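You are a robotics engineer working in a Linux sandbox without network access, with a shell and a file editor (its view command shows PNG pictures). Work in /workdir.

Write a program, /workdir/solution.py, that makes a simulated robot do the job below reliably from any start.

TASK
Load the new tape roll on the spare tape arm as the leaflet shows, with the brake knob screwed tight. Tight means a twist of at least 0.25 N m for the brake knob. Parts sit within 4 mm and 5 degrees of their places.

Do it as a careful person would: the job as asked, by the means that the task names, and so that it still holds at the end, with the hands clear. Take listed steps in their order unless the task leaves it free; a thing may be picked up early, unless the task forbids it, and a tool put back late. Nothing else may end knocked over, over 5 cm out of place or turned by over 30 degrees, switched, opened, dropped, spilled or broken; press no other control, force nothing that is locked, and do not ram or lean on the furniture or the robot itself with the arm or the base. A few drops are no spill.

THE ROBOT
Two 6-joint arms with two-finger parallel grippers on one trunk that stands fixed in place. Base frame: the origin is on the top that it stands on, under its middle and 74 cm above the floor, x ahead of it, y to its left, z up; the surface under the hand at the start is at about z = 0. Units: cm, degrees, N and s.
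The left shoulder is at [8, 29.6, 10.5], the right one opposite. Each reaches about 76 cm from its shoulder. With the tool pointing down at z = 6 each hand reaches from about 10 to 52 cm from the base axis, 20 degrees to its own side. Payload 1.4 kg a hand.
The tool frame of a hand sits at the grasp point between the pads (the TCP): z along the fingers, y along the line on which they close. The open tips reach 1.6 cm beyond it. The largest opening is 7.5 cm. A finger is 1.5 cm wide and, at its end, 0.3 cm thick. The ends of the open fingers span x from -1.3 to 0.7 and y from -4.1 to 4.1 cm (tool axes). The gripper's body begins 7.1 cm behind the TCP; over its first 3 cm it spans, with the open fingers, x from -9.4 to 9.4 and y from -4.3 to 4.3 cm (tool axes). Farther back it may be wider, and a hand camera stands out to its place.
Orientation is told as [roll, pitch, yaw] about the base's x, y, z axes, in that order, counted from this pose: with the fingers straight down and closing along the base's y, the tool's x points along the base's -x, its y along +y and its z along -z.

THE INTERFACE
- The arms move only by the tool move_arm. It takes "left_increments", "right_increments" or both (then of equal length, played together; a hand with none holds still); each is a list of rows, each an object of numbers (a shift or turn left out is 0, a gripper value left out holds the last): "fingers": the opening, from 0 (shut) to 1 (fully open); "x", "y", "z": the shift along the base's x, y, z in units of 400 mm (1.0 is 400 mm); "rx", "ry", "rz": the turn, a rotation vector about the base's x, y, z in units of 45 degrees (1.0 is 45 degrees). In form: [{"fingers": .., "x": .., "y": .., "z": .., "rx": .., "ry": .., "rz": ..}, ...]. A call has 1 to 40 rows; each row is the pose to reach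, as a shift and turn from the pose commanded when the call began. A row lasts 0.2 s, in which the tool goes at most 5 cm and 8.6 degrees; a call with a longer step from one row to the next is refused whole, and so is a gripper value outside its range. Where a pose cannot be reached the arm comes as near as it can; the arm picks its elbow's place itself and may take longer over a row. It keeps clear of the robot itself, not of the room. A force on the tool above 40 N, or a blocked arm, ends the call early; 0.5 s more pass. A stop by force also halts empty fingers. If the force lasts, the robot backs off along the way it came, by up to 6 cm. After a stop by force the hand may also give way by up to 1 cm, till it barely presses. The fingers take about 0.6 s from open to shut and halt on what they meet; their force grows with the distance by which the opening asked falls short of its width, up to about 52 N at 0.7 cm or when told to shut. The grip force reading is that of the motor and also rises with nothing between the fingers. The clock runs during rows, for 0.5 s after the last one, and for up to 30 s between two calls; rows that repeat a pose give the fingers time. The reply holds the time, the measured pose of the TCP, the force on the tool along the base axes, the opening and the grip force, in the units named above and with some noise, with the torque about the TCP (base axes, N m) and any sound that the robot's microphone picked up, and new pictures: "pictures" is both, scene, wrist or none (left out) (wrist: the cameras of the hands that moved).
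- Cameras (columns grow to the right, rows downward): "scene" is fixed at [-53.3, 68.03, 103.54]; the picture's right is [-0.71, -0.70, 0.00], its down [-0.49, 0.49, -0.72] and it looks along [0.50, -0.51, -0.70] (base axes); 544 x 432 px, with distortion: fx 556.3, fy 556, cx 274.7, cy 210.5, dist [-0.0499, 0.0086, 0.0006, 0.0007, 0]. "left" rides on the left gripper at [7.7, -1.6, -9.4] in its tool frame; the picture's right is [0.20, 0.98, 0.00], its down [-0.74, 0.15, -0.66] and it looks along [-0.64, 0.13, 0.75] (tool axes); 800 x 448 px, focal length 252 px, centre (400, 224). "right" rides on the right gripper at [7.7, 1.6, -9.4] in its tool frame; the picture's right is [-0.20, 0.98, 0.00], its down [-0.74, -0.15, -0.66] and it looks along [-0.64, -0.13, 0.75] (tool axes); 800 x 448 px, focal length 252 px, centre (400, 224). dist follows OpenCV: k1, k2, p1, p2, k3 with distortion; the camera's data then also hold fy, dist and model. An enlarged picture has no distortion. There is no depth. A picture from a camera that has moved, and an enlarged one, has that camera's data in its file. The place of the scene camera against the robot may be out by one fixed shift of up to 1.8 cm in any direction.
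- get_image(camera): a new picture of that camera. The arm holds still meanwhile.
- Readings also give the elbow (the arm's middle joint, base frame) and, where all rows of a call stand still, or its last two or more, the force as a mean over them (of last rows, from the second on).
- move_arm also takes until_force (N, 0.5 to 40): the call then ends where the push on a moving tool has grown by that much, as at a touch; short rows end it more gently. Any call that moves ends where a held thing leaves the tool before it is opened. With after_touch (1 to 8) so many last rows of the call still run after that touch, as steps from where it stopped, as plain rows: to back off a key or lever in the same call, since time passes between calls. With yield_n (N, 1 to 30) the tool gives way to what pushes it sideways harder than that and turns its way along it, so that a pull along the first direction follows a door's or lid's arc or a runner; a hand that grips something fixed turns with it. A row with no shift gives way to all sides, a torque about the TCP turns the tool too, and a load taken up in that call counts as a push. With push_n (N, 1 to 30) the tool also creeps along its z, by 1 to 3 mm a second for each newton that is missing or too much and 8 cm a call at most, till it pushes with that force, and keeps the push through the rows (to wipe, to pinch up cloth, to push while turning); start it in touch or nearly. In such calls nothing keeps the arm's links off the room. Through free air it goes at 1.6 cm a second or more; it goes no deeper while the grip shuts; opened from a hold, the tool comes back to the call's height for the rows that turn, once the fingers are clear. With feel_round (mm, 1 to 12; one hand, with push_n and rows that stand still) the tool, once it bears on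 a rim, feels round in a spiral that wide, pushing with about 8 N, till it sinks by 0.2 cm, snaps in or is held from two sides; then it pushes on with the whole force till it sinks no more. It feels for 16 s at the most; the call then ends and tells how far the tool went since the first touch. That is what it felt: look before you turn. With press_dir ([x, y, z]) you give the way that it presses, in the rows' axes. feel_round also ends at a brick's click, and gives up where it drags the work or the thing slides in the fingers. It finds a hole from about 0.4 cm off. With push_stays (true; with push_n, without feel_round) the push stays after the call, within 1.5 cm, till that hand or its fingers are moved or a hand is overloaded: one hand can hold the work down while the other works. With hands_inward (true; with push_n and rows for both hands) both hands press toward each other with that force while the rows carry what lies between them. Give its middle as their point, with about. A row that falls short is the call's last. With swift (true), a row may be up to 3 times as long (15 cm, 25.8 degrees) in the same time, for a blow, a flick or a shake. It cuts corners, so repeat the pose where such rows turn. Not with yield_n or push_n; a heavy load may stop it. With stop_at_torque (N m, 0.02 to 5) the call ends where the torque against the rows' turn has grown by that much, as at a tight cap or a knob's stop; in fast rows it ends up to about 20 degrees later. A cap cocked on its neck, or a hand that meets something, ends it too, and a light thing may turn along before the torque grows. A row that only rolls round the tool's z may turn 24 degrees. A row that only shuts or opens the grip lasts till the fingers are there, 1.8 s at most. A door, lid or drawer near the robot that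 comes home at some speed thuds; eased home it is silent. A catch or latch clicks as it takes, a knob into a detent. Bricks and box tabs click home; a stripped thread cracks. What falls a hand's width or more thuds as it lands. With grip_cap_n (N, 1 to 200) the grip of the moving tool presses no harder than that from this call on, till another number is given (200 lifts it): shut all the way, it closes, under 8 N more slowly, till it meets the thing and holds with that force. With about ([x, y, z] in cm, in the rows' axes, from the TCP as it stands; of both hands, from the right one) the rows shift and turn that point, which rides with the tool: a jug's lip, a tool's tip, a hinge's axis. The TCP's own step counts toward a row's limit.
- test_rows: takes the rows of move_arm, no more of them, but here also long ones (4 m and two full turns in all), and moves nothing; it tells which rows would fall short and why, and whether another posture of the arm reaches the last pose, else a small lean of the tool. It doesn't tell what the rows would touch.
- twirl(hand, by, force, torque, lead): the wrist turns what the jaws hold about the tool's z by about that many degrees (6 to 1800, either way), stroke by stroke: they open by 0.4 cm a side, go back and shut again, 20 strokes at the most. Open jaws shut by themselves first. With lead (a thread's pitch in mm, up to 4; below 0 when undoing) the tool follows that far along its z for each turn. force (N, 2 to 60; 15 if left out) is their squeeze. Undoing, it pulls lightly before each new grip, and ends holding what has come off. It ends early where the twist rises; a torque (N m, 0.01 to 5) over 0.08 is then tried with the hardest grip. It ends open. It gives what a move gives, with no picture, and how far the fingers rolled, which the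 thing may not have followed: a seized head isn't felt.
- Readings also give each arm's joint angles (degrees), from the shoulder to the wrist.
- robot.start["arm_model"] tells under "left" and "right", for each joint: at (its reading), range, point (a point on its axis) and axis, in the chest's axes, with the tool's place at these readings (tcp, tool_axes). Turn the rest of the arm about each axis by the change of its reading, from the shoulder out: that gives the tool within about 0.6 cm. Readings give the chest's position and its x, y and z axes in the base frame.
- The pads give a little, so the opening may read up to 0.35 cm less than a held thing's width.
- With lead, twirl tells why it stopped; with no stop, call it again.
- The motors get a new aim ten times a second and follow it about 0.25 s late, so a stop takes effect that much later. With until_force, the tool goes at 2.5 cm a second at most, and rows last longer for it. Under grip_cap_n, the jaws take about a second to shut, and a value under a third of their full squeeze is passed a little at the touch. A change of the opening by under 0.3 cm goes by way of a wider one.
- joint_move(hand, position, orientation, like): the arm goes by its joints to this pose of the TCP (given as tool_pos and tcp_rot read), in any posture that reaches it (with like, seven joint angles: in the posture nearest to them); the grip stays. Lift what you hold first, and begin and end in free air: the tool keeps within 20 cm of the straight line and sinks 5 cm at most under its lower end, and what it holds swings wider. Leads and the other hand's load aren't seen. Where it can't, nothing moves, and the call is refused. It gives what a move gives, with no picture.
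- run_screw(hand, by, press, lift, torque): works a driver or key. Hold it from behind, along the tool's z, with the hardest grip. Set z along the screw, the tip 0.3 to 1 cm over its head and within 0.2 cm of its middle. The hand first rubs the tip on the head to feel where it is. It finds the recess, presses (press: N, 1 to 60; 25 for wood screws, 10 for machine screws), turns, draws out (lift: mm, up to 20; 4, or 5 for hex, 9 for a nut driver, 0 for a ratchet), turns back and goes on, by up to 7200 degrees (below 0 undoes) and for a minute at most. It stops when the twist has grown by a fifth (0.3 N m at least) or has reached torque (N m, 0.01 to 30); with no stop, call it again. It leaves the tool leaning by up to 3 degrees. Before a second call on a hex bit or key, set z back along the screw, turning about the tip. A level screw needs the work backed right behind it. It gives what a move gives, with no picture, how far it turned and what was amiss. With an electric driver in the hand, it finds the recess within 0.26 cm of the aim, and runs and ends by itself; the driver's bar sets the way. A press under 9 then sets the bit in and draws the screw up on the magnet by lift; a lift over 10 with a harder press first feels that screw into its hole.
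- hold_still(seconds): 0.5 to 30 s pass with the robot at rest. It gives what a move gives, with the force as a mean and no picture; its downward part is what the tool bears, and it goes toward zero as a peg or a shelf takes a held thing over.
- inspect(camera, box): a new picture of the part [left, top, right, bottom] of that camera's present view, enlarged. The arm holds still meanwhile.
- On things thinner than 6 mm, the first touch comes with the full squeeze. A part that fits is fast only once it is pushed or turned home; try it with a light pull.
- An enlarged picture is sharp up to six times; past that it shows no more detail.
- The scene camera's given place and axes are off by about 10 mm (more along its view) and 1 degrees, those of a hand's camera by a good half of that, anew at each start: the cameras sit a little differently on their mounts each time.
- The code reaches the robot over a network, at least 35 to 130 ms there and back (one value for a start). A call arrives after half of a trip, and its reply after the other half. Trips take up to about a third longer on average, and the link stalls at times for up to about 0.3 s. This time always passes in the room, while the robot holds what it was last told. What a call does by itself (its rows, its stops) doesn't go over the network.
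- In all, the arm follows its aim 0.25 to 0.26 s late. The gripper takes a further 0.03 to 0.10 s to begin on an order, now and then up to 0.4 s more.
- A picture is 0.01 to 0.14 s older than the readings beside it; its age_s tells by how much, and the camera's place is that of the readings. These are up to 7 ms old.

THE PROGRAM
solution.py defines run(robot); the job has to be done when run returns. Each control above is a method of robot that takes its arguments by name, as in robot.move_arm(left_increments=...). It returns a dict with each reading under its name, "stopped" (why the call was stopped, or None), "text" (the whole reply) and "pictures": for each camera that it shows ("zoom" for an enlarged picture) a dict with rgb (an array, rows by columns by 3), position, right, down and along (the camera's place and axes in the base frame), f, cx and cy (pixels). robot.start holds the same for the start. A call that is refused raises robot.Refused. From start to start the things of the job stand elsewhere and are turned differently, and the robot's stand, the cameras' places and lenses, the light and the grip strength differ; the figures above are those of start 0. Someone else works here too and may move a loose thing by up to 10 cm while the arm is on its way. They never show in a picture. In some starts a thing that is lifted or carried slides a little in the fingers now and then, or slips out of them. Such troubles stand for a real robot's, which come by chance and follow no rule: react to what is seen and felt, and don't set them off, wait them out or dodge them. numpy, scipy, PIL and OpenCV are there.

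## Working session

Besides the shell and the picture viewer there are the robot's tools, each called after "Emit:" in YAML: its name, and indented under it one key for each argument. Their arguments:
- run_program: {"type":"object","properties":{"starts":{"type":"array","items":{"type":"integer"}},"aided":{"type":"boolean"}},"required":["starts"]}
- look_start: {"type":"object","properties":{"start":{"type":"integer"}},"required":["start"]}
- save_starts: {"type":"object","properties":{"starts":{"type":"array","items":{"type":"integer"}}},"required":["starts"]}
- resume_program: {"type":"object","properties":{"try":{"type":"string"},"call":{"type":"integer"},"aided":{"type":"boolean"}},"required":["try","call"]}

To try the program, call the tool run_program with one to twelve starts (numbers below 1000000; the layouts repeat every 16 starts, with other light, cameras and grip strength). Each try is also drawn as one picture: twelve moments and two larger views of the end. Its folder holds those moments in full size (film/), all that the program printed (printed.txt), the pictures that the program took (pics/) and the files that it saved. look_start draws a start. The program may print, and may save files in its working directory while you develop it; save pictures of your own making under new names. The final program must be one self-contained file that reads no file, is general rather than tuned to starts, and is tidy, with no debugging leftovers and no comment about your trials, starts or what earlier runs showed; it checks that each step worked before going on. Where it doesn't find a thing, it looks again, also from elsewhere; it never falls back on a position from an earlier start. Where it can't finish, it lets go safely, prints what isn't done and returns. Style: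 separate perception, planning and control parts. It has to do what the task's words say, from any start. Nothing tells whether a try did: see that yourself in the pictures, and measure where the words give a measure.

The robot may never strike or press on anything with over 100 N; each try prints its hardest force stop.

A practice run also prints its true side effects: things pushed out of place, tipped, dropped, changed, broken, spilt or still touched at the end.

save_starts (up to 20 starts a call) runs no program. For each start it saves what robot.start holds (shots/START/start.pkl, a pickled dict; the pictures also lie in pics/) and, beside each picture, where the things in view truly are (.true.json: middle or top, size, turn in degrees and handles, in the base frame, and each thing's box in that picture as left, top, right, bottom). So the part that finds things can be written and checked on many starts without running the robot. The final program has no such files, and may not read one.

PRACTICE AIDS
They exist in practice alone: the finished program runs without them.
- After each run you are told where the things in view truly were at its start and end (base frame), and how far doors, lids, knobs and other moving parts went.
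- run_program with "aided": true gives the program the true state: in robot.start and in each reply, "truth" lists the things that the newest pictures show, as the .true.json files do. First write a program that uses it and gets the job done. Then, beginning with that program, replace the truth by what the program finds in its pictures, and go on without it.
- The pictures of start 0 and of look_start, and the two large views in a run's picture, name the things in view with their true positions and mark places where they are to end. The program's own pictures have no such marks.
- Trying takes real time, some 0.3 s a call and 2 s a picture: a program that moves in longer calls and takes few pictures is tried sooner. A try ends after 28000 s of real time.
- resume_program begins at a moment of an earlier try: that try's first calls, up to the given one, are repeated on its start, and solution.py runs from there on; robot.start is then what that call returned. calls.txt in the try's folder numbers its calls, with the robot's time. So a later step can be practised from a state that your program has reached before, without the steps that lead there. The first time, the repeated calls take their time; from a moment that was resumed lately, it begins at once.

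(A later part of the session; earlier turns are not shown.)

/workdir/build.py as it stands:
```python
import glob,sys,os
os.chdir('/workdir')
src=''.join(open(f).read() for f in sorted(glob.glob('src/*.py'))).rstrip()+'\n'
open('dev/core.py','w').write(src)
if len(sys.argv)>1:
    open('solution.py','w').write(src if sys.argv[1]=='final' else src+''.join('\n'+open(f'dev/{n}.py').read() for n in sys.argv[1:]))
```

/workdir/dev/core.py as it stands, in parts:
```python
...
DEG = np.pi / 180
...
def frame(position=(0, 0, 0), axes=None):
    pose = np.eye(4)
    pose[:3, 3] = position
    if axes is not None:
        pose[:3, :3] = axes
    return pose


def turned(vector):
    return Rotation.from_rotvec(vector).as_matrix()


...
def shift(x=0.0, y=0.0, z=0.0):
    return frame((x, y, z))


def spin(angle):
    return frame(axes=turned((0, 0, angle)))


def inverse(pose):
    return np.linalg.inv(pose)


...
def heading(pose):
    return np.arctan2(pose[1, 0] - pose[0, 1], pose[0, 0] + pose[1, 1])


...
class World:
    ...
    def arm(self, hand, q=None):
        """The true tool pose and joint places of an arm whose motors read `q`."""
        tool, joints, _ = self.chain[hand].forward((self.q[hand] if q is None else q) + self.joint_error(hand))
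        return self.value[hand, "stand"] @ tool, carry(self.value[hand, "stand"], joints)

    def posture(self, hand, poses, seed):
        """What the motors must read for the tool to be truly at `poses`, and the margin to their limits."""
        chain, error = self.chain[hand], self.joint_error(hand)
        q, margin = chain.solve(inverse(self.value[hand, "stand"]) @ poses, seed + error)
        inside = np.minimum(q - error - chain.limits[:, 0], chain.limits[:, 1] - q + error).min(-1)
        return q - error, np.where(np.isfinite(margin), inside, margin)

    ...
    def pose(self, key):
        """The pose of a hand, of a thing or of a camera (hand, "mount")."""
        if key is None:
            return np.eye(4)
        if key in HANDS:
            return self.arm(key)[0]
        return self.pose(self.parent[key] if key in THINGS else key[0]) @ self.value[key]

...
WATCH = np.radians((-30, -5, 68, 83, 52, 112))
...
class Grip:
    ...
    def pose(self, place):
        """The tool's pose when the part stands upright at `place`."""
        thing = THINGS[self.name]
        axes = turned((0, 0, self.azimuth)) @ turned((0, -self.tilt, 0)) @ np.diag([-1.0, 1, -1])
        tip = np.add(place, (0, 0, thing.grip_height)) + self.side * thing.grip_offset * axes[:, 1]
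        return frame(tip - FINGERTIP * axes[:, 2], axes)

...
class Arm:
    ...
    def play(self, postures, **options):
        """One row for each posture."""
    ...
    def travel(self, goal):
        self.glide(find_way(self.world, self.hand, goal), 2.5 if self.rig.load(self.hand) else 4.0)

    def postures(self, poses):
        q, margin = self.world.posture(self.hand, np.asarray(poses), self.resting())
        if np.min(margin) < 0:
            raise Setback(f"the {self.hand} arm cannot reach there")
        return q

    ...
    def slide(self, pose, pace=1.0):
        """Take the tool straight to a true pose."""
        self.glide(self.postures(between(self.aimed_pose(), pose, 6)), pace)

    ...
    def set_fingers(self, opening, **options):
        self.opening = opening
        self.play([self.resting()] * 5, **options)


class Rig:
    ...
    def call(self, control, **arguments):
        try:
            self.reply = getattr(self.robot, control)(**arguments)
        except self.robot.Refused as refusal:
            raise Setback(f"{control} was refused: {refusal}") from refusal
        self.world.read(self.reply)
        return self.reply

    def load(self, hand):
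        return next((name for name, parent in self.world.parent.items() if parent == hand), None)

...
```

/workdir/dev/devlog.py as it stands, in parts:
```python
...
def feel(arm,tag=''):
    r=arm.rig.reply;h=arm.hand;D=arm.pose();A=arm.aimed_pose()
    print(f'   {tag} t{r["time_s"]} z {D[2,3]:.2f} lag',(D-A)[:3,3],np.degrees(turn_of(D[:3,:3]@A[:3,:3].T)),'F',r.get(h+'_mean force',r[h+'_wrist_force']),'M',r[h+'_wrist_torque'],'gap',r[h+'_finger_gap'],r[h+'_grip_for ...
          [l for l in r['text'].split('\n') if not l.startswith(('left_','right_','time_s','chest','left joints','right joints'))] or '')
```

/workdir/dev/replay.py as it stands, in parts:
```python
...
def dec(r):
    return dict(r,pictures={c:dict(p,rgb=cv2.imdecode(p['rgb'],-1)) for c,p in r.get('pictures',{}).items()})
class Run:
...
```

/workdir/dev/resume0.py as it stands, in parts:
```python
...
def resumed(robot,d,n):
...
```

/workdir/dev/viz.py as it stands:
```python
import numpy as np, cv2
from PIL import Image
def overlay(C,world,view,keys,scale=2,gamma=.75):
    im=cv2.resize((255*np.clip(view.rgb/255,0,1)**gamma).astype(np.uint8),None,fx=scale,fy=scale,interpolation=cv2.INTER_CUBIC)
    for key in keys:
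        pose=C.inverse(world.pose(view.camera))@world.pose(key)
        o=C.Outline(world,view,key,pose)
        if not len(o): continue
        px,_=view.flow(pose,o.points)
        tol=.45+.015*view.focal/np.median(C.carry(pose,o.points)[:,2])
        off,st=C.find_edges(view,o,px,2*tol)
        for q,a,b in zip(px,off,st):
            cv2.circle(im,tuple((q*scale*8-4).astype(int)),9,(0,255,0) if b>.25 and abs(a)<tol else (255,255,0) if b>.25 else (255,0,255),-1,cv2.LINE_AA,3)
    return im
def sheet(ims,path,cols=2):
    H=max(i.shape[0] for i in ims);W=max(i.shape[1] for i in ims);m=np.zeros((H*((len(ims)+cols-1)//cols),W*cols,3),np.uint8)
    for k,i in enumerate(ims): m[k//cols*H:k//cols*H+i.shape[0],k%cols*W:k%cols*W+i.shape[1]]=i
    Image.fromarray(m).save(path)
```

```bash
cd /workdir && cut -c1-175 runs/010_start6/printed.txt | head -n 44
```

```text
   light t556.3 z 13.74 lag [-0.08 -0.02  0.86] [ 1.07 -0.82 -0.24] F [-2.3, -2.7, 1.1] M [0.04, -0.02, 0.02] gap 4.61 50.1 
[[-90.    53.65  25.73  70.58  81.57 106.12  92.16   6.43   1.8 ]
 [-80.    53.65  23.45  73.87  76.79 106.04  81.5   11.21   1.8 ]
 [-70.    53.54  21.26  77.01  72.11 105.3   70.77  15.89   1.8 ]
 [-60.    53.32  19.23  79.92  67.71 103.9   60.08  20.29   1.8 ]
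 [-50.    52.99  17.43  82.49  63.74 101.9   49.48  24.26   1.8 ]
 [-40.    52.57  15.9   84.69  60.33  99.34  39.02  27.67   1.8 ]
 [-30.    52.05  14.67  86.45  57.59  96.33  28.73  30.41   1.8 ]
 [-20.    51.47  13.77  87.74  55.57  92.95  18.58  32.43   1.8 ]
 [-10.    50.84  13.21  88.54  54.33  89.33   8.54  33.67   1.8 ]
 [  0.    50.18  13.01  88.84  53.88  85.58  -1.45  34.12   1.8 ]
 [ 10.    49.52  13.15  88.63  54.25  81.83 -11.44  33.75   1.8 ]
 [ 20.    48.88  13.65  87.92  55.42  78.19 -21.49  32.58   1.8 ]
 [ 30.    48.28  14.5   86.72  57.37  74.79 -31.66  30.63   1.8 ]
 [ 40.    47.75  15.68  85.04  60.06  71.74 -41.99  27.94   1.8 ]
 [ 50.    47.3   17.17  82.91  63.43  69.14 -52.5   24.57   1.8 ]
 [ 60.    46.94  18.94  80.39  67.37  67.09 -63.15  20.63   1.8 ]
 [ 70.    46.69  20.94  77.53  71.76  65.66 -73.92  16.24   1.8 ]
 [ 80.    46.55  23.11  74.42  76.44  64.88 -84.72  11.56   1.8 ]
 [ 90.    46.52  25.39  71.15  81.24  64.77 -95.47   6.76   1.8 ]]
   turned t562.5 z 13.72 lag [ 0.05 -0.18  0.84] [ 0.37 -1.44  0.99] F [-2.7, -3.7, 0.6] M [-0.26, -0.19, 0.11] gap 4.61 49.8 
       [('knob', [31.0, 0.0, 12.2], 42.0, 0), ('disc', [31.0, 0.1, 9.3], 101.0, 0), ('roll', [31.1, 0.0, 5.9], -29.0, 0)]
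   open t565.6 z 13.83 lag [ 0.01 -0.07  0.11] [ 0.2  -0.99 -0.12] F [-2.53, -3.92, -3.02] M [0.03, -0.05, 0.01] gap 5.78 0.0 
       [('knob', [31.0, 0.0, 12.2], 41.0, 0), ('disc', [31.0, 0.1, 9.3], 101.0, 0), ('roll', [31.1, 0.0, 5.9], -29.0, 0)]
   shut t571.2 z 13.95 lag [-0.06  0.14  0.23] [ 0.79 -0.43 -0.25] F [-2.5, -1.73, -0.26] M [0.09, -0.1, -0.03] gap 4.53 49.5 
   turned t574.8 z 13.83 lag [ 0.16 -0.07  0.96] [ 1.08 -1.54  0.57] F [-2.9, -4.0, 0.8] M [0.0, -0.19, 0.05] gap 4.54 48.5 
       [('knob', [31.0, 0.0, 12.2], -36.0, 0), ('disc', [31.0, 0.1, 9.3], 101.0, 0), ('roll', [31.1, 0.0, 5.9], -29.0, 0)]
   open t577.9 z 14.04 lag [0.14 0.02 0.2 ] [ 0.48 -0.93 -0.22] F [-1.75, -3.8, -2.28] M [0.05, -0.01, -0.01] gap 5.78 0.0 
       [('knob', [31.0, 0.0, 12.2], -37.0, 0), ('disc', [31.0, 0.1, 9.3], 101.0, 0), ('roll', [31.1, 0.0, 5.9], -29.0, 0)]
   shut t583.4 z 14.03 lag [-0.05  0.06  0.2 ] [ 0.68 -0.26 -0.36] F [-2.59, -1.61, 0.0] M [0.02, -0.12, 0.01] gap 4.52 50.2 
   turned t587.1 z 13.96 lag [ 0.25 -0.14  1.08] [ 0.42 -2.    1.31] F [-0.1, 1.9, 5.1] M [-0.52, -0.04, 0.13] gap 4.51 49.6 
       [('knob', [31.0, 0.0, 12.1], -116.0, 0), ('disc', [31.0, 0.1, 9.3], 101.0, 0), ('roll', [31.1, 0.0, 5.9], -29.0, 0)]
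   open t590.4 z 14.14 lag [0.22 0.03 0.18] [ 0.11 -1.51 -0.06] F [-1.71, -3.06, -2.12] M [0.02, -0.06, 0.0] gap 5.85 0.1 
       [('knob', [31.0, 0.0, 12.1], -117.0, 0), ('disc', [31.0, 0.1, 9.3], 101.0, 0), ('roll', [31.1, 0.0, 5.9], -29.0, 0)]
   shut t595.9 z 14.16 lag [-0.06  0.19  0.2 ] [ 0.69 -0.54 -0.29] F [-3.75, -2.5, -0.34] M [0.13, -0.2, -0.06] gap 4.56 50.1 
   turned t599.5 z 14.04 lag [ 0.32 -0.13  1.16] [ 0.6  -2.5   1.07] F [-3.5, -5.9, 0.8] M [-0.03, -0.3, 0.11] gap 4.56 50.0 
       [('knob', [31.0, 0.0, 12.1], 164.0, 0), ('disc', [31.0, 0.1, 9.3], 101.0, 0), ('roll', [31.1, 0.0, 5.9], -29.0, 0)]
   open t603.0 z 14.33 lag [0.22 0.06 0.29] [ 0.47 -1.43 -0.03] F [-1.62, -2.57, -1.81] M [0.02, -0.05, 0.03] gap 5.79 0.1 
       [('knob', [31.0, 0.0, 12.1], 163.0, 0), ('disc', [31.0, 0.1, 9.3], 101.0, 0), ('roll', [31.1, 0.0, 5.9], -29.0, 0)]
   shut t608.6 z 14.20 lag [-0.06  0.12  0.16] [ 0.59 -0.47 -0.44] F [-2.26, -1.17, -0.52] M [0.09, -0.3, -0.05] gap 4.51 49.9 
   turned t612.2 z 14.08 lag [ 0.26 -0.12  1.2 ] [ 0.82 -2.13  1.15] F [-2.0, -3.1, 2.1] M [-0.28, -0.22, 0.05] gap 4.47 49.5 
       [('knob', [31.0, 0.0, 12.1], 85.0, 0), ('disc', [31.0, 0.1, 9.3], 101.0, 0), ('roll', [31.1, 0.0, 5.9], -29.0, 0)]
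   open t615.5 z 14.25 lag [ 0.24 -0.03  0.17] [ 0.09 -1.41 -0.16] F [-2.16, -3.58, -2.66] M [0.05, -0.07, 0.03] gap 5.75 0.0 
       [('knob', [31.0, 0.0, 12.1], 83.0, 0), ('disc', [31.0, 0.1, 9.3], 101.0, 0), ('roll', [31.1, 0.0, 5.9], -29.0, 0)]
```

```bash
cd /workdir && export OMP_NUM_THREADS=1 && cat > dev/exp2_body.py <<'EOF'
def run(robot):
    rig,log=resumed(robot,'009_start6',229);w=rig.world;arm=rig.arms['right'];QUIET[0]=False
    rig.arms['left'].aim=w.q['left'].copy()
    arm.opening=0
    P=arm.pose();P[:3,3]-=(-.05,-.04,1.55);P[:3,:3]=turned(-np.radians([1.2,-.78,0]))@P[:3,:3]
    arm.aim=w.posture('right',P,w.q['right'])[0]
    foot=w.pose('arm')[:3,3];A=frame(foot);base=arm.pose()
    arm.slide(shift(z=-.7)@base);feel(arm,'light')
    def at(a,dz=0): return shift(z=dz)@A@spin(a*DEG)@inverse(A)@base
    rig.arms['left'].travel(WATCH)
    def swing(a,b,dz,step,**o): arm.play(arm.postures([at(x,dz) for x in np.linspace(a,b,int(abs(a-b)/step)+2)[1:]]),**o)
    def truth():
        rig.robot.get_image(camera='right');t=rig.robot.truth;print('      ',[(k,t[k]['centre'],t[k]['yaw'],t[k]['tilt']) for k in ('knob','disc','roll','hub')])
    now=0;done=0;press=.6
    for k in range(25):
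        dz=-done/360*.125
        try: swing(now,-60,dz-press,5,stop_at_torque=.25)
        except Stopped as e:
            feel(arm,'STOP');truth();break
        done+=now+60;feel(arm,'turned %d'%done);truth();press=.1 if done>400 else .6
        arm.slide(at(-60,dz));arm.set_fingers(5.8)
        swing(-60,60,dz,8);arm.set_fingers(0);now=60
    a=heading(inverse(A)@arm.pose()@inverse(base)@A)/DEG;print('at',a)
    rig.call('hold_still',seconds=1);feel(arm,'held')
    for k in range(20):
        a-=1.5
        try: arm.play(arm.postures([at(a,dz)]*3))
        except Stopped as e: print(e)
        feel(arm,'%.1f'%a);truth()
EOF
python build.py devlog resume0 exp2_body
```

```text
(no output)
```

Emit:
resume_program:
  try: "009_start6"
  call: 229
  aided: true

```text
start 6: the program ran to its end; ended at 883 s after 153 calls; force stops 0; side effects: ta knob is still touched; picture: runs/011_start6/film.png
truly, at the start (base frame, cm): ribbed roll hub middle [13.2, -11.1, 3.3], turned 151.0 degrees; new sealer tape roll middle [21.8, 14.0, 2.4], turned 0.0 degrees; keeper disc middle [27.8, -23.3, 1.0], turned 22.0 degrees; brake knob middle [41.0, -13.9, 1.2], turned 61.0 degrees; leaflet middle [53.4, 33.3, 13.3], turned -107.0 degrees
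truly, at the end (base frame, cm): ribbed roll hub middle [31.0, 0.0, 6.4], turned -179.0 degrees; new sealer tape roll middle [31.1, 0.0, 5.9], turned -29.0 degrees; keeper disc middle [31.0, 0.1, 9.3], turned 100.0 degrees; brake knob middle [31.0, 0.0, 11.4], turned 51.0 degrees; leaflet middle [53.4, 33.3, 13.3], turned -107.0 degrees
0.4] M [0.03, -0.03, 0.46] gap 4.59 49.6 
       [('knob', [31.0, 0.0, 11.4], 61.0, 0), ('disc', [31.0, 0.1, 9.3], 101.0, 0), ('roll', [31.1, 0.0, 5.9], -29.0, 0), ('hub', [31.0, 0.0, 6.4], -179.0, 0)]
   -27.5 t873.2 z 13.21 lag [0.19 0.02 0.21] [ 0.17 -0.6   3.41] F [-0.37, -3.84, -0.26] M [-0.02, -0.02, 0.51] gap 4.59 49.9 
       [('knob', [31.0, 0.0, 11.4], 60.0, 0), ('disc', [31.0, 0.1, 9.3], 101.0, 0), ('roll', [31.1, 0.0, 5.9], -29.0, 0), ('hub', [31.0, 0.0, 6.4], -179.0, 0)]
   -29.0 t874.6 z 13.20 lag [0.19 0.01 0.21] [ 0.18 -0.76  3.43] F [-0.24, -3.54, -0.19] M [-0.06, -0.07, 0.49] gap 4.59 49.9 
       [('knob', [31.0, 0.0, 11.4], 59.0, 0), ('disc', [31.0, 0.1, 9.3], 101.0, 0), ('roll', [31.1, 0.0, 5.9], -29.0, 0), ('hub', [31.0, 0.0, 6.4], -179.0, 0)]
   -30.5 t875.9 z 13.21 lag [ 0.2  -0.01  0.21] [ 0.07 -0.63  3.53] F [-0.24, -3.48, -0.04] M [-0.07, -0.06, 0.47] gap 4.59 50.6 
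       [('knob', [31.0, 0.0, 11.4], 57.0, 0), ('disc', [31.0, 0.1, 9.3], 101.0, 0), ('roll', [31.1, 0.0, 5.9], -29.0, 0), ('hub', [31.0, 0.0, 6.4], -179.0, 0)]
   -32.0 t877.2 z 13.21 lag [ 0.2  -0.01  0.21] [ 0.07 -0.76  3.85] F [0.03, -3.58, 0.34] M [0.05, -0.03, 0.54] gap 4.58 49.9 
       [('knob', [31.0, 0.0, 11.4], 56.0, 0), ('disc', [31.0, 0.1, 9.3], 101.0, 0), ('roll', [31.1, 0.0, 5.9], -29.0, 0), ('hub', [31.0, 0.0, 6.4], -179.0, 0)]
   -33.5 t878.5 z 13.21 lag [ 0.2  -0.02  0.21] [ 0.06 -0.6   3.89] F [0.65, -3.02, 0.11] M [0.11, 0.03, 0.53] gap 4.58 49.5 
       [('knob', [31.0, 0.0, 11.4], 55.0, 0), ('disc', [31.0, 0.1, 9.3], 101.0, 0), ('roll', [31.1, 0.0, 5.9], -29.0, 0), ('hub', [31.0, 0.0, 6.4], -179.0, 0)]
   -35.0 t879.8 z 13.21 lag [ 0.2  -0.03  0.21] [ 0.06 -0.74  4.11] F [-0.1, -4.95, -0.3] M [0.24, 0.1, 0.66] gap 4.58 50.0 
       [('knob', [31.0, 0.0, 11.4], 54.0, 0), ('disc', [31.0, 0.1, 9.3], 101.0, 0), ('roll', [31.1, 0.0, 5.9], -29.0, 0), ('hub', [31.0, 0.0, 6.4], -179.0, 0)]
   -36.5 t881.1 z 13.21 lag [ 0.2  -0.04  0.21] [-0.07 -0.43  3.92] F [-0.78, -4.94, 0.04] M [0.01, -0.07, 0.63] gap 4.58 49.4 
       [('knob', [31.0, 0.0, 11.4], 52.0, 0), ('disc', [31.0, 0.1, 9.3], 100.0, 0), ('roll', [31.1, 0.0, 5.9], -29.0, 0), ('hub', [31.0, 0.0, 6.4], -179.0, 0)]
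   -38.0 t882.4 z 13.20 lag [ 0.21 -0.07  0.21] [ 0.03 -0.55  4.07] F [-0.07, -4.68, -0.07] M [0.06, 0.02, 0.63] gap 4.58 49.5 
       [('knob', [31.0, 0.0, 11.4], 51.0, 0), ('disc', [31.0, 0.1, 9.3], 100.0, 0), ('roll', [31.1, 0.0, 5.9], -29.0, 0), ('hub', [31.0, 0.0, 6.4], -179.0, 0)]
```

```bash
cd /workdir && cut -c1-250 runs/011_start6/printed.txt | sed -e "s/\[31.0, 0.[01], //g; s/\[31.1, 0.0, //g" | head -n 50
```

```text
   light t555.3 z 13.79 lag [ 0.   -0.02  0.76] [ 0.26 -0.35 -0.34] F [0.9, 1.0, 4.0] M [-0.17, 0.16, 0.03] gap 4.61 50.1 
   turned 60 t563.3 z 13.72 lag [ 0.13 -0.27  0.59] [ 0.14 -1.23  1.09] F [-2.6, -6.1, -2.1] M [-0.12, -0.18, 0.1] gap 4.61 49.6 
       [('knob', 12.2], 22.0, 0), ('disc', 9.3], 101.0, 0), ('roll', 5.9], -29.0, 0), ('hub', 6.4], -179.0, 0)]
   turned 180 t579.5 z 13.89 lag [ 0.14 -0.2   0.78] [ 0.01 -1.5   1.3 ] F [0.5, -2.3, 0.6] M [-0.57, 0.11, 0.1] gap 4.59 49.0 
       [('knob', 12.1], -97.0, 0), ('disc', 9.3], 101.0, 0), ('roll', 5.9], -29.0, 0), ('hub', 6.4], -179.0, 0)]
   turned 300 t596.7 z 13.80 lag [ 0.21 -0.23  0.74] [-0.09 -1.6   1.08] F [-2.4, -3.5, 0.1] M [-0.37, -0.14, 0.08] gap 4.59 49.9 
       [('knob', 12.1], 143.0, 0), ('disc', 9.3], 101.0, 0), ('roll', 5.9], -29.0, 0), ('hub', 6.4], -179.0, 0)]
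   turned 420 t614.2 z 13.79 lag [ 0.2  -0.19  0.76] [ 0.1  -1.67  0.75] F [-2.2, -4.2, 0.2] M [-0.18, -0.16, 0.11] gap 4.55 50.4 
       [('knob', 12.1], 22.0, 0), ('disc', 9.3], 101.0, 0), ('roll', 5.9], -29.0, 0), ('hub', 6.4], -179.0, 0)]
   turned 540 t629.6 z 13.78 lag [ 0.14 -0.18  0.3 ] [-0.19 -0.66  0.04] F [-2.3, -5.0, 0.0] M [0.13, -0.16, 0.07] gap 4.58 50.4 
       [('knob', 12.0], -98.0, 0), ('disc', 9.3], 101.0, 0), ('roll', 5.9], -29.0, 0), ('hub', 6.4], -179.0, 0)]
   turned 660 t646.3 z 13.78 lag [ 0.2  -0.19  0.34] [-0.11 -1.27  0.24] F [-0.8, -3.5, 0.6] M [-0.09, 0.06, 0.09] gap 4.58 49.1 
       [('knob', 12.0], 142.0, 0), ('disc', 9.3], 101.0, 0), ('roll', 5.9], -29.0, 0), ('hub', 6.4], -179.0, 0)]
   turned 780 t662.8 z 13.69 lag [ 0.2  -0.18  0.29] [-0.15 -1.01 -0.3 ] F [-3.0, -6.7, -0.3] M [0.23, -0.18, 0.07] gap 4.58 50.0 
       [('knob', 11.9], 22.0, 0), ('disc', 9.3], 101.0, 0), ('roll', 5.9], -29.0, 0), ('hub', 6.4], -179.0, 0)]
   turned 900 t680.1 z 13.73 lag [ 0.19 -0.19  0.37] [-0.16 -0.94  0.39] F [-2.2, -5.2, -1.1] M [0.12, -0.16, 0.12] gap 4.57 49.1 
       [('knob', 11.9], -98.0, 0), ('disc', 9.3], 101.0, 0), ('roll', 5.9], -29.0, 0), ('hub', 6.4], -179.0, 0)]
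   turned 1020 t696.1 z 13.64 lag [ 0.21 -0.19  0.33] [-0.26 -1.06  0.07] F [-3.0, -7.4, 0.1] M [0.38, -0.12, 0.09] gap 4.58 49.5 
       [('knob', 11.8], 142.0, 0), ('disc', 9.3], 101.0, 0), ('roll', 5.9], -29.0, 0), ('hub', 6.4], -179.0, 0)]
   turned 1140 t712.4 z 13.60 lag [ 0.17 -0.17  0.33] [ 0.02 -1.09  0.26] F [-1.2, -3.8, 0.1] M [-0.18, 0.18, 0.07] gap 4.57 50.0 
       [('knob', 11.8], 22.0, 0), ('disc', 9.3], 101.0, 0), ('roll', 5.9], -29.0, 0), ('hub', 6.4], -179.0, 0)]
   turned 1260 t727.9 z 13.58 lag [ 0.18 -0.21  0.35] [-0.12 -1.22  0.73] F [-0.7, -2.6, 0.2] M [-0.12, 0.14, 0.09] gap 4.56 50.4 
       [('knob', 11.8], -97.0, 0), ('disc', 9.3], 101.0, 0), ('roll', 5.9], -29.0, 0), ('hub', 6.4], -179.0, 0)]
   turned 1380 t743.8 z 13.52 lag [ 0.2  -0.19  0.33] [-0.19 -1.14  0.4 ] F [-2.5, -5.0, 0.2] M [0.08, -0.15, 0.1] gap 4.58 49.8 
       [('knob', 11.7], 143.0, 0), ('disc', 9.3], 101.0, 0), ('roll', 5.9], -29.0, 0), ('hub', 6.4], -179.0, 0)]
   turned 1500 t758.7 z 13.47 lag [ 0.2  -0.16  0.33] [-0.1  -1.16  0.33] F [-0.4, -3.4, -0.3] M [-0.28, 0.21, 0.08] gap 4.59 50.2 
       [('knob', 11.7], 23.0, 0), ('disc', 9.3], 101.0, 0), ('roll', 5.9], -29.0, 0), ('hub', 6.4], -179.0, 0)]
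   turned 1620 t775.0 z 13.46 lag [ 0.2  -0.18  0.35] [-0.17 -1.09 -0.1 ] F [-2.6, -5.7, -0.5] M [0.36, -0.18, 0.05] gap 4.61 49.7 
       [('knob', 11.6], -97.0, 0), ('disc', 9.3], 101.0, 0), ('roll', 5.9], -29.0, 0), ('hub', 6.4], -179.0, 0)]
   turned 1740 t791.3 z 13.41 lag [ 0.19 -0.19  0.35] [-0.04 -1.38  0.38] F [-0.2, -3.6, 0.5] M [-0.25, 0.16, 0.09] gap 4.57 49.7 
       [('knob', 11.6], 143.0, 0), ('disc', 9.3], 101.0, 0), ('roll', 5.9], -29.0, 0), ('hub', 6.4], -179.0, 0)]
   turned 1860 t806.9 z 13.37 lag [ 0.19 -0.19  0.35] [-0.06 -0.98  0.12] F [-2.2, -4.8, 0.3] M [0.24, -0.18, 0.05] gap 4.55 49.5 
       [('knob', 11.6], 23.0, 0), ('disc', 9.3], 101.0, 0), ('roll', 5.9], -29.0, 0), ('hub', 6.4], -179.0, 0)]
   turned 1980 t824.3 z 13.26 lag [ 0.19 -0.19  0.28] [ 0.03 -0.97  0.35] F [2.2, -1.8, 0.8] M [-0.33, 0.29, 0.12] gap 4.54 49.6 
       [('knob', 11.5], -97.0, 0), ('disc', 9.3], 101.0, 0), ('roll', 5.9], -29.0, 0), ('hub', 6.4], -179.0, 0)]
   turned 2100 t840.6 z 13.28 lag [ 0.19 -0.18  0.34] [-0.14 -0.85  0.28] F [1.2, -2.4, 0.0] M [0.09, -0.03, 0.11] gap 4.58 49.7 
       [('knob', 11.5], 143.0, 0), ('disc', 9.3], 101.0, 0), ('roll', 5.9], -29.0, 0), ('hub', 6.4], -179.0, 0)]
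   STOP t854.4 z 13.23 lag [0. 0. 0.] [0. 0. 0.] F [-0.1, 0.2, -0.2] M [0.12, 0.08, -0.03] gap 4.59 50.0 ['stopped in row 15 (right hand): the torque grew by the amount asked; the commanded pose is now the measured one']
       [('knob', 11.4], 75.0, 0), ('disc', 9.3], 101.0, 0), ('roll', 5.9], -29.0, 0), ('hub', 6.4], -179.0, 0)]
at -8.018332008379028
   held t856.1 z 13.23 lag [0.01 0.   0.  ] [-0.  0. -0.] F [0.3, -0.15, -0.2] M [0.1, 0.03, -0.08] gap 4.59 49.5 
   -9.5 t857.4 z 13.23 lag [0.15 0.1  0.23] [ 0.31 -0.39  1.36] F [1.34, -0.12, 1.43] M [0.16, 0.19, 0.16] gap 4.59 49.9 
       [('knob', 11.4], 75.0, 0), ('disc', 9.3], 101.0, 0), ('roll', 5.9], -29.0, 0), ('hub', 6.4], -179.0, 0)]
   -11.0 t858.7 z 13.23 lag [0.15 0.09 0.23] [ 0.38 -0.42  2.  ] F [2.07, -0.13, 1.8] M [0.05, 0.14, 0.25] gap 4.59 49.7 
       [('knob', 11.4], 75.0, 0), ('disc', 9.3], 101.0, 0), ('roll', 5.9], -29.0, 0), ('hub', 6.4], -179.0, 0)]
   -12.5 t860.0 z 13.21 lag [0.17 0.07 0.21] [ 0.39 -0.42  2.34] F [-0.3, -2.66, 0.08] M [0.1, 0.01, 0.3] gap 4.59 50.0 
       [('knob', 11.4], 74.0, 0), ('disc', 9.3], 101.0, 0), ('roll', 5.9], -29.0, 0), ('hub', 6.4], -179.0, 0)]
   -14.0 t861.3 z 13.22 lag [0.17 0.06 0.22] [ 0.34 -0.49  2.45] F [-0.54, -2.43, -0.04] M [-0.07, -0.05, 0.29] gap 4.59 49.7 
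       [('knob', 11.4], 72.0, 0), ('disc', 9.3], 101.0, 0), ('roll', 5.9], -29.0, 0), ('hub', 6.4], -179.0, 0)]
   -15.5 t862.7 z 13.20 lag [0.15 0.06 0.2 ] [ 0.42 -0.6   2.49] F [-0.57, -3.42, -0.14] M [0.09, -0.02, 0.36] gap 4.59 49.7 
```

```bash
cd /workdir && cut -c1-250 runs/011_start6/printed.txt | tail -n 42 | paste - - | sed -e "s/\[31.0, 0.[01], //g; s/\[31.1, 0.0, //g" | awk '{print}' | sed -e 's/gap.*knob/knob/; s/(.disc.*//' | cut -c1-170
```

```text
at -8.018332008379028	   held t856.1 z 13.23 lag [0.01 0.   0.  ] [-0.  0. -0.] F [0.3, -0.15, -0.2] M [0.1, 0.03, -0.08] gap 4.59 49.5 
   -9.5 t857.4 z 13.23 lag [0.15 0.1  0.23] [ 0.31 -0.39  1.36] F [1.34, -0.12, 1.43] M [0.16, 0.19, 0.16] knob', 11.4], 75.0, 0), 
   -11.0 t858.7 z 13.23 lag [0.15 0.09 0.23] [ 0.38 -0.42  2.  ] F [2.07, -0.13, 1.8] M [0.05, 0.14, 0.25] knob', 11.4], 75.0, 0), 
   -12.5 t860.0 z 13.21 lag [0.17 0.07 0.21] [ 0.39 -0.42  2.34] F [-0.3, -2.66, 0.08] M [0.1, 0.01, 0.3] knob', 11.4], 74.0, 0), 
   -14.0 t861.3 z 13.22 lag [0.17 0.06 0.22] [ 0.34 -0.49  2.45] F [-0.54, -2.43, -0.04] M [-0.07, -0.05, 0.29] knob', 11.4], 72.0, 0), 
   -15.5 t862.7 z 13.20 lag [0.15 0.06 0.2 ] [ 0.42 -0.6   2.49] F [-0.57, -3.42, -0.14] M [0.09, -0.02, 0.36] knob', 11.4], 71.0, 0), 
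   -17.0 t864.0 z 13.21 lag [0.15 0.06 0.21] [ 0.37 -0.68  2.6 ] F [-0.36, -2.99, 0.15] M [-0.01, -0.09, 0.34] knob', 11.4], 69.0, 0), 
   -18.5 t865.3 z 13.20 lag [0.16 0.04 0.21] [ 0.39 -0.69  2.75] F [-0.63, -3.52, 0.14] M [0.07, -0.04, 0.36] knob', 11.4], 68.0, 0), 
   -20.0 t866.6 z 13.20 lag [0.16 0.04 0.2 ] [ 0.39 -0.84  2.96] F [-0.84, -3.28, -0.13] M [-0.06, -0.06, 0.38] knob', 11.4], 67.0, 0), 
   -21.5 t868.0 z 13.20 lag [0.17 0.03 0.2 ] [ 0.27 -0.62  2.9 ] F [-1.24, -3.9, 0.13] M [-0.02, -0.11, 0.34] knob', 11.4], 65.0, 0), 
   -23.0 t869.3 z 13.21 lag [0.17 0.02 0.21] [ 0.22 -0.68  3.01] F [-0.27, -3.5, 0.08] M [0.15, 0.03, 0.47] knob', 11.4], 64.0, 0), 
   -24.5 t870.6 z 13.20 lag [0.18 0.01 0.2 ] [ 0.26 -0.7   3.15] F [-0.54, -3.62, 0.1] M [0.15, 0.02, 0.47] knob', 11.4], 63.0, 0), 
   -26.0 t871.9 z 13.21 lag [ 0.19 -0.    0.22] [ 0.08 -0.49  3.26] F [-0.08, -3.33, 0.4] M [0.03, -0.03, 0.46] knob', 11.4], 61.0, 0), 
   -27.5 t873.2 z 13.21 lag [0.19 0.02 0.21] [ 0.17 -0.6   3.41] F [-0.37, -3.84, -0.26] M [-0.02, -0.02, 0.51] knob', 11.4], 60.0, 0), 
   -29.0 t874.6 z 13.20 lag [0.19 0.01 0.21] [ 0.18 -0.76  3.43] F [-0.24, -3.54, -0.19] M [-0.06, -0.07, 0.49] knob', 11.4], 59.0, 0), 
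   -30.5 t875.9 z 13.21 lag [ 0.2  -0.01  0.21] [ 0.07 -0.63  3.53] F [-0.24, -3.48, -0.04] M [-0.07, -0.06, 0.47] knob', 11.4], 57.0, 0), 
   -32.0 t877.2 z 13.21 lag [ 0.2  -0.01  0.21] [ 0.07 -0.76  3.85] F [0.03, -3.58, 0.34] M [0.05, -0.03, 0.54] knob', 11.4], 56.0, 0), 
   -33.5 t878.5 z 13.21 lag [ 0.2  -0.02  0.21] [ 0.06 -0.6   3.89] F [0.65, -3.02, 0.11] M [0.11, 0.03, 0.53] knob', 11.4], 55.0, 0), 
   -35.0 t879.8 z 13.21 lag [ 0.2  -0.03  0.21] [ 0.06 -0.74  4.11] F [-0.1, -4.95, -0.3] M [0.24, 0.1, 0.66] knob', 11.4], 54.0, 0), 
   -36.5 t881.1 z 13.21 lag [ 0.2  -0.04  0.21] [-0.07 -0.43  3.92] F [-0.78, -4.94, 0.04] M [0.01, -0.07, 0.63] knob', 11.4], 52.0, 0), 
   -38.0 t882.4 z 13.20 lag [ 0.21 -0.07  0.21] [ 0.03 -0.55  4.07] F [-0.07, -4.68, -0.07] M [0.06, 0.02, 0.63] knob', 11.4], 51.0, 0), 
```

```bash
cd /workdir && export OMP_NUM_THREADS=1 && tail -n 2 runs/011_start6/calls.txt && cat > solution.py <<'EOF'
def run(robot):
    def show(r,tag):
        t=[t for t in r.get('truth',[]) if 'knob' in t['name']]
        print(tag,r['right_wrist_torque'],r['right_finger_gap'],[(x['centre'],x['yaw']) for x in t],[l for l in r['text'].split('\n') if not l.startswith(('left','right','time_s','chest'))])
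    for k in range(12):
        show(robot.move_arm(right_increments=[{'rz':-3.5/45}]*3,pictures='wrist'),k)
    robot.move_arm(right_increments=[{'fingers':.78}]*4)
    show(robot.move_arm(right_increments=[{'rz':k*5/45} for k in range(1,19)],pictures='wrist'),'back')
    robot.move_arm(right_increments=[{'fingers':0}]*4)
    for k in range(16):
        show(robot.move_arm(right_increments=[{'rz':-5/45}]*3,pictures='wrist'),k)
EOF
```

```text
381 882.4 s move_arm
382 882.5 s get_image
```

Emit:
resume_program:
  try: "011_start6"
  call: 382
  aided: true

```text
start 6: the program ran to its end; ended at 926 s after 31 calls; force stops 0; side effects: ta knob is still touched; picture: runs/012_start6/film.png
truly, at the start (base frame, cm): ribbed roll hub middle [13.2, -11.1, 3.3], turned 151.0 degrees; new sealer tape roll middle [21.8, 14.0, 2.4], turned 0.0 degrees; keeper disc middle [27.8, -23.3, 1.0], turned 22.0 degrees; brake knob middle [41.0, -13.9, 1.2], turned 61.0 degrees; leaflet middle [53.4, 33.3, 13.3], turned -107.0 degrees
truly, at the end (base frame, cm): ribbed roll hub middle [31.0, 0.0, 6.4], turned -179.0 degrees; new sealer tape roll middle [31.1, 0.0, 5.9], turned -30.0 degrees; keeper disc middle [31.0, 0.1, 9.3], turned 98.0 degrees; brake knob middle [31.0, 0.0, 11.4], turned 1.0 degrees; leaflet middle [53.4, 33.3, 13.3], turned -107.0 degrees
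0 [-0.17, -0.04, 0.26] 4.47 [([31.0, 0.0, 11.4], 51.0)] []
1 [0.52, 0.11, 0.64] 4.48 [([31.0, 0.0, 11.4], 50.0)] []
2 [0.26, 0.01, 0.71] 4.44 [([31.0, 0.0, 11.4], 48.0)] []
3 [0.12, 0.04, 0.72] 4.44 [([31.0, 0.0, 11.4], 45.0)] []
4 [0.05, 0.04, 0.79] 4.44 [([31.0, 0.0, 11.4], 43.0)] []
5 [-0.28, 0.15, 0.79] 4.44 [([31.0, 0.0, 11.4], 40.0)] []
6 [-0.39, 0.21, 0.81] 4.44 [([31.0, 0.0, 11.4], 37.0)] []
7 [-0.4, 0.2, 0.78] 4.44 [([31.0, 0.0, 11.4], 34.0)] []
8 [-0.5, 0.35, 0.96] 4.44 [([31.0, 0.0, 11.4], 32.0)] []
9 [-0.64, 0.4, 0.94] 4.44 [([31.0, 0.0, 11.4], 29.0)] []
10 [-0.68, 0.45, 0.97] 4.44 [([31.0, 0.0, 11.4], 26.0)] []
11 [-0.79, 0.59, 1.02] 4.45 [([31.0, 0.0, 11.4], 23.0)] []
back [0.01, -0.06, -0.08] 5.89 [([31.0, 0.0, 11.4], 23.0)] []
0 [-0.29, -0.05, 0.61] 4.57 [([31.0, 0.0, 11.4], 23.0)] []
1 [-0.02, 0.35, 0.91] 4.57 [([31.0, 0.0, 11.4], 23.0)] []
2 [0.08, 0.47, 0.93] 4.56 [([31.0, 0.0, 11.4], 23.0)] []
3 [0.2, 0.38, 0.52] 4.48 [([31.0, 0.0, 11.4], 23.0)] []
4 [0.19, 0.31, 0.9] 4.47 [([31.0, 0.0, 11.4], 23.0)] []
5 [0.06, 0.18, 1.23] 4.48 [([31.0, 0.0, 11.4], 22.0)] []
6 [0.08, 0.4, 1.32] 4.48 [([31.0, 0.0, 11.4], 17.0)] []
7 [0.14, 0.42, 1.42] 4.48 [([31.0, 0.0, 11.4], 13.0)] []
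8 [0.14, 0.34, 1.49] 4.51 [([31.0, 0.0, 11.4], 9.0)] []
9 [0.17, 0.32, 1.58] 4.51 [([31.0, 0.0, 11.4], 5.0)] []
10 [0.14, 0.15, 1.16] 4.54 [([31.0, 0.0, 11.4], 2.0)] []
11 [0.15, 0.1, 0.94] 4.59 [([31.0, 0.0, 11.4], 2.0)] []
12 [0.03, 0.13, 0.83] 4.59 [([31.0, 0.0, 11.4], 2.0)] []
13 [0.19, 0.01, 0.62] 4.5 [([31.0, 0.0, 11.4], 2.0)] []
14 [0.07, -0.01, 0.63] 4.47 [([31.0, 0.0, 11.4], 2.0)] []
15 [-0.56, 0.38, 0.91] 4.47 [([31.0, 0.0, 11.4], 1.0)] []
```

```bash
cd /workdir && export OMP_NUM_THREADS=1 && python - <<'EOF'
import sys;sys.path.insert(0,'dev')
from replay import *
import json,glob
np.set_printoptions(precision=2,suppress=True,linewidth=200)
R=Run('009_start6')
last={}
for v in R.views:
    k=tuple(np.round(v['tint']*np.ones(3),2))
    if last.get(v['hand'])!=k: print(v['n'],v['hand'],np.array(k));last[v['hand']]=k
for n in (184,209,221,183,222):
    im=list(dec(R.log[n][2])['pictures'].values())[0]['rgb'].astype(float)
    m=(im[...,0]>2.5*im[...,1])&(im[...,0]>60);print(n,np.median(im[m],0),np.median(im[:,-60:].reshape(-1,3),0))
for s in range(16):
    T={}
    for f in glob.glob(f'shots/{s}/pics/*.true.json'):
        d=json.load(open(f));d=d if isinstance(d,list) else d.get('things',d)
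        for t in d: T[t['name'].split()[-1]]=t
    print(s,' '.join(f"{k}({T[k]['centre'][0]:.0f},{T[k]['centre'][1]:.0f})" for k in ('hub','roll','disc','knob','leaflet') if k in T),T.get('leaflet',{}).get('yaw'),T.get('leaflet',{}).get('size'))
EOF
cat dev/t_plan.py
```

```text
6 left [1.14 1.16 1.14]
8 left [1.05 1.06 1.04]
10 left [0.99 1.01 0.99]
12 left [0.92 0.97 0.96]
15 right [0.8  0.88 0.89]
17 right [0.86 0.9  0.91]
19 right [0.83 0.86 0.86]
21 right [0.95 0.97 0.97]
26 left [1.06 1.06 1.04]
41 right [0.85 0.91 0.92]
85 right [0.74 0.85 0.87]
100 left [1.01 1.02 1.  ]
139 right [0.9  0.92 0.93]
154 left [0.95 0.97 0.95]
190 right [0.97 1.14 1.28]
205 left [0.94 0.97 0.95]
184 [172.  54.  45.] [240. 219. 192.]
209 [174.  52.  44.] [234. 214. 187.]
221 [173.  51.  43.] [236. 216. 190.]
183 [141.  44.  37.] [165. 149. 128.]
222 [145.  44.  37.] [198. 182. 160.]
0 hub(21,-14) roll(22,36) disc(24,-43) knob(28,11) leaflet(49,15) -87.0 [42.0, 19.3, 26.5]
1 hub(24,-31) roll(18,5) disc(31,-52) knob(22,-18) leaflet(52,10) -79.0 [42.0, 19.3, 26.5]
2 hub(31,-1) roll(30,42) disc(6,-14) knob(34,-22) leaflet(57,37) -87.0 [42.0, 19.3, 26.5]
3 hub(47,-30) roll(38,24) disc(12,10) knob(20,-15) leaflet(63,39) -90.0 [42.0, 19.3, 26.5]
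4 hub(33,16) roll(34,36) disc(19,-18) knob(28,-7) leaflet(62,19) -93.0 [42.0, 19.3, 26.5]
5 hub(22,-19) roll(30,10) disc(34,-34) knob(31,-20) leaflet(58,19) -91.0 [42.0, 19.3, 26.5]
6 hub(13,-11) roll(22,14) disc(28,-23) knob(41,-14) leaflet(53,33) -107.0 [42.0, 19.3, 26.5]
7 hub(32,-40) roll(27,-2) disc(32,-54) knob(19,-18) leaflet(55,7) -97.0 [42.0, 19.3, 26.5]
8 hub(30,8) roll(25,28) disc(24,-26) knob(40,-22) leaflet(56,9) -89.0 [42.0, 19.3, 26.5]
9 hub(20,-22) roll(35,40) disc(37,-45) knob(17,6) leaflet(60,30) -91.0 [42.0, 19.3, 26.5]
10 hub(18,-1) roll(31,36) disc(19,-19) knob(44,-3) leaflet(58,37) -97.0 [42.0, 19.3, 26.5]
11 hub(18,-36) roll(25,17) disc(24,-60) knob(23,-5) leaflet(49,10) -85.0 [42.0, 19.3, 26.5]
12 hub(23,-5) roll(22,47) disc(18,10) knob(24,27) leaflet(56,54) -108.0 [42.0, 19.3, 26.5]
13 hub(24,-21) roll(19,14) disc(29,-39) knob(16,-8) leaflet(59,17) -104.0 [42.0, 19.3, 26.5]
14 hub(30,-35) roll(33,7) disc(37,-57) knob(21,-12) leaflet(60,12) -80.0 [42.0, 19.3, 26.5]
15 hub(21,10) roll(32,27) disc(28,-34) knob(20,-6) leaflet(60,31) -85.0 [42.0, 19.3, 26.5]
import pickle,time,numpy as np,core as C,json,glob,sys
np.set_printoptions(precision=0,suppress=True,linewidth=170)
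SP={0:-5,1:-15,2:15,3:10,4:0,5:-10,6:0,7:-20,8:-10,9:5,10:15,11:-15,12:20,13:-5,14:-15,15:0}
def world(i,sp=None):
    st=pickle.load(open(f'../shots/{i}/start.pkl','rb'));w=C.World(st)
    for f in glob.glob(f'../shots/{i}/pics/*.true.json'):
        d=json.load(open(f));d=d if isinstance(d,list) else d['things']
        for x in d:
            n=x['name'].split()[-1]
            if n in C.THINGS: w.put(n,None,C.shift(*x['centre'][:2])@C.spin(np.radians(x['yaw'])),np.zeros(6))
    w.put('arm',None,C.shift(31,SP[i] if sp is None else sp),np.zeros(6));w.q={h:C.WATCH.copy() for h in C.HANDS};return w
if __name__=='__main__':
  for i in range(16):
    w=world(i);out=[];t=time.time()
    for n in C.ORDER:
        p=C.plan_transfer(w,n)
        if p: a,b=p;out.append(f"{n} {a.hand[0]} t{a.tilt/C.DEG:.0f} s{a.side} {C.wrap(a.azimuth-C.bearing(w,a.hand,w.pose(n)[:3,3]))/C.DEG:.0f} {C.wrap(b.azimuth-C.bearing(w,a.hand,w.pose('arm')[:3,3]))/C.DEG:.0f}")
        else: out.append(n+' NONE')
        w.put(n,'arm',C.shift(z=C.THINGS[n].seat),np.zeros(6))
    print(i,SP[i],' | '.join(out),round(time.time()-t,1))
```

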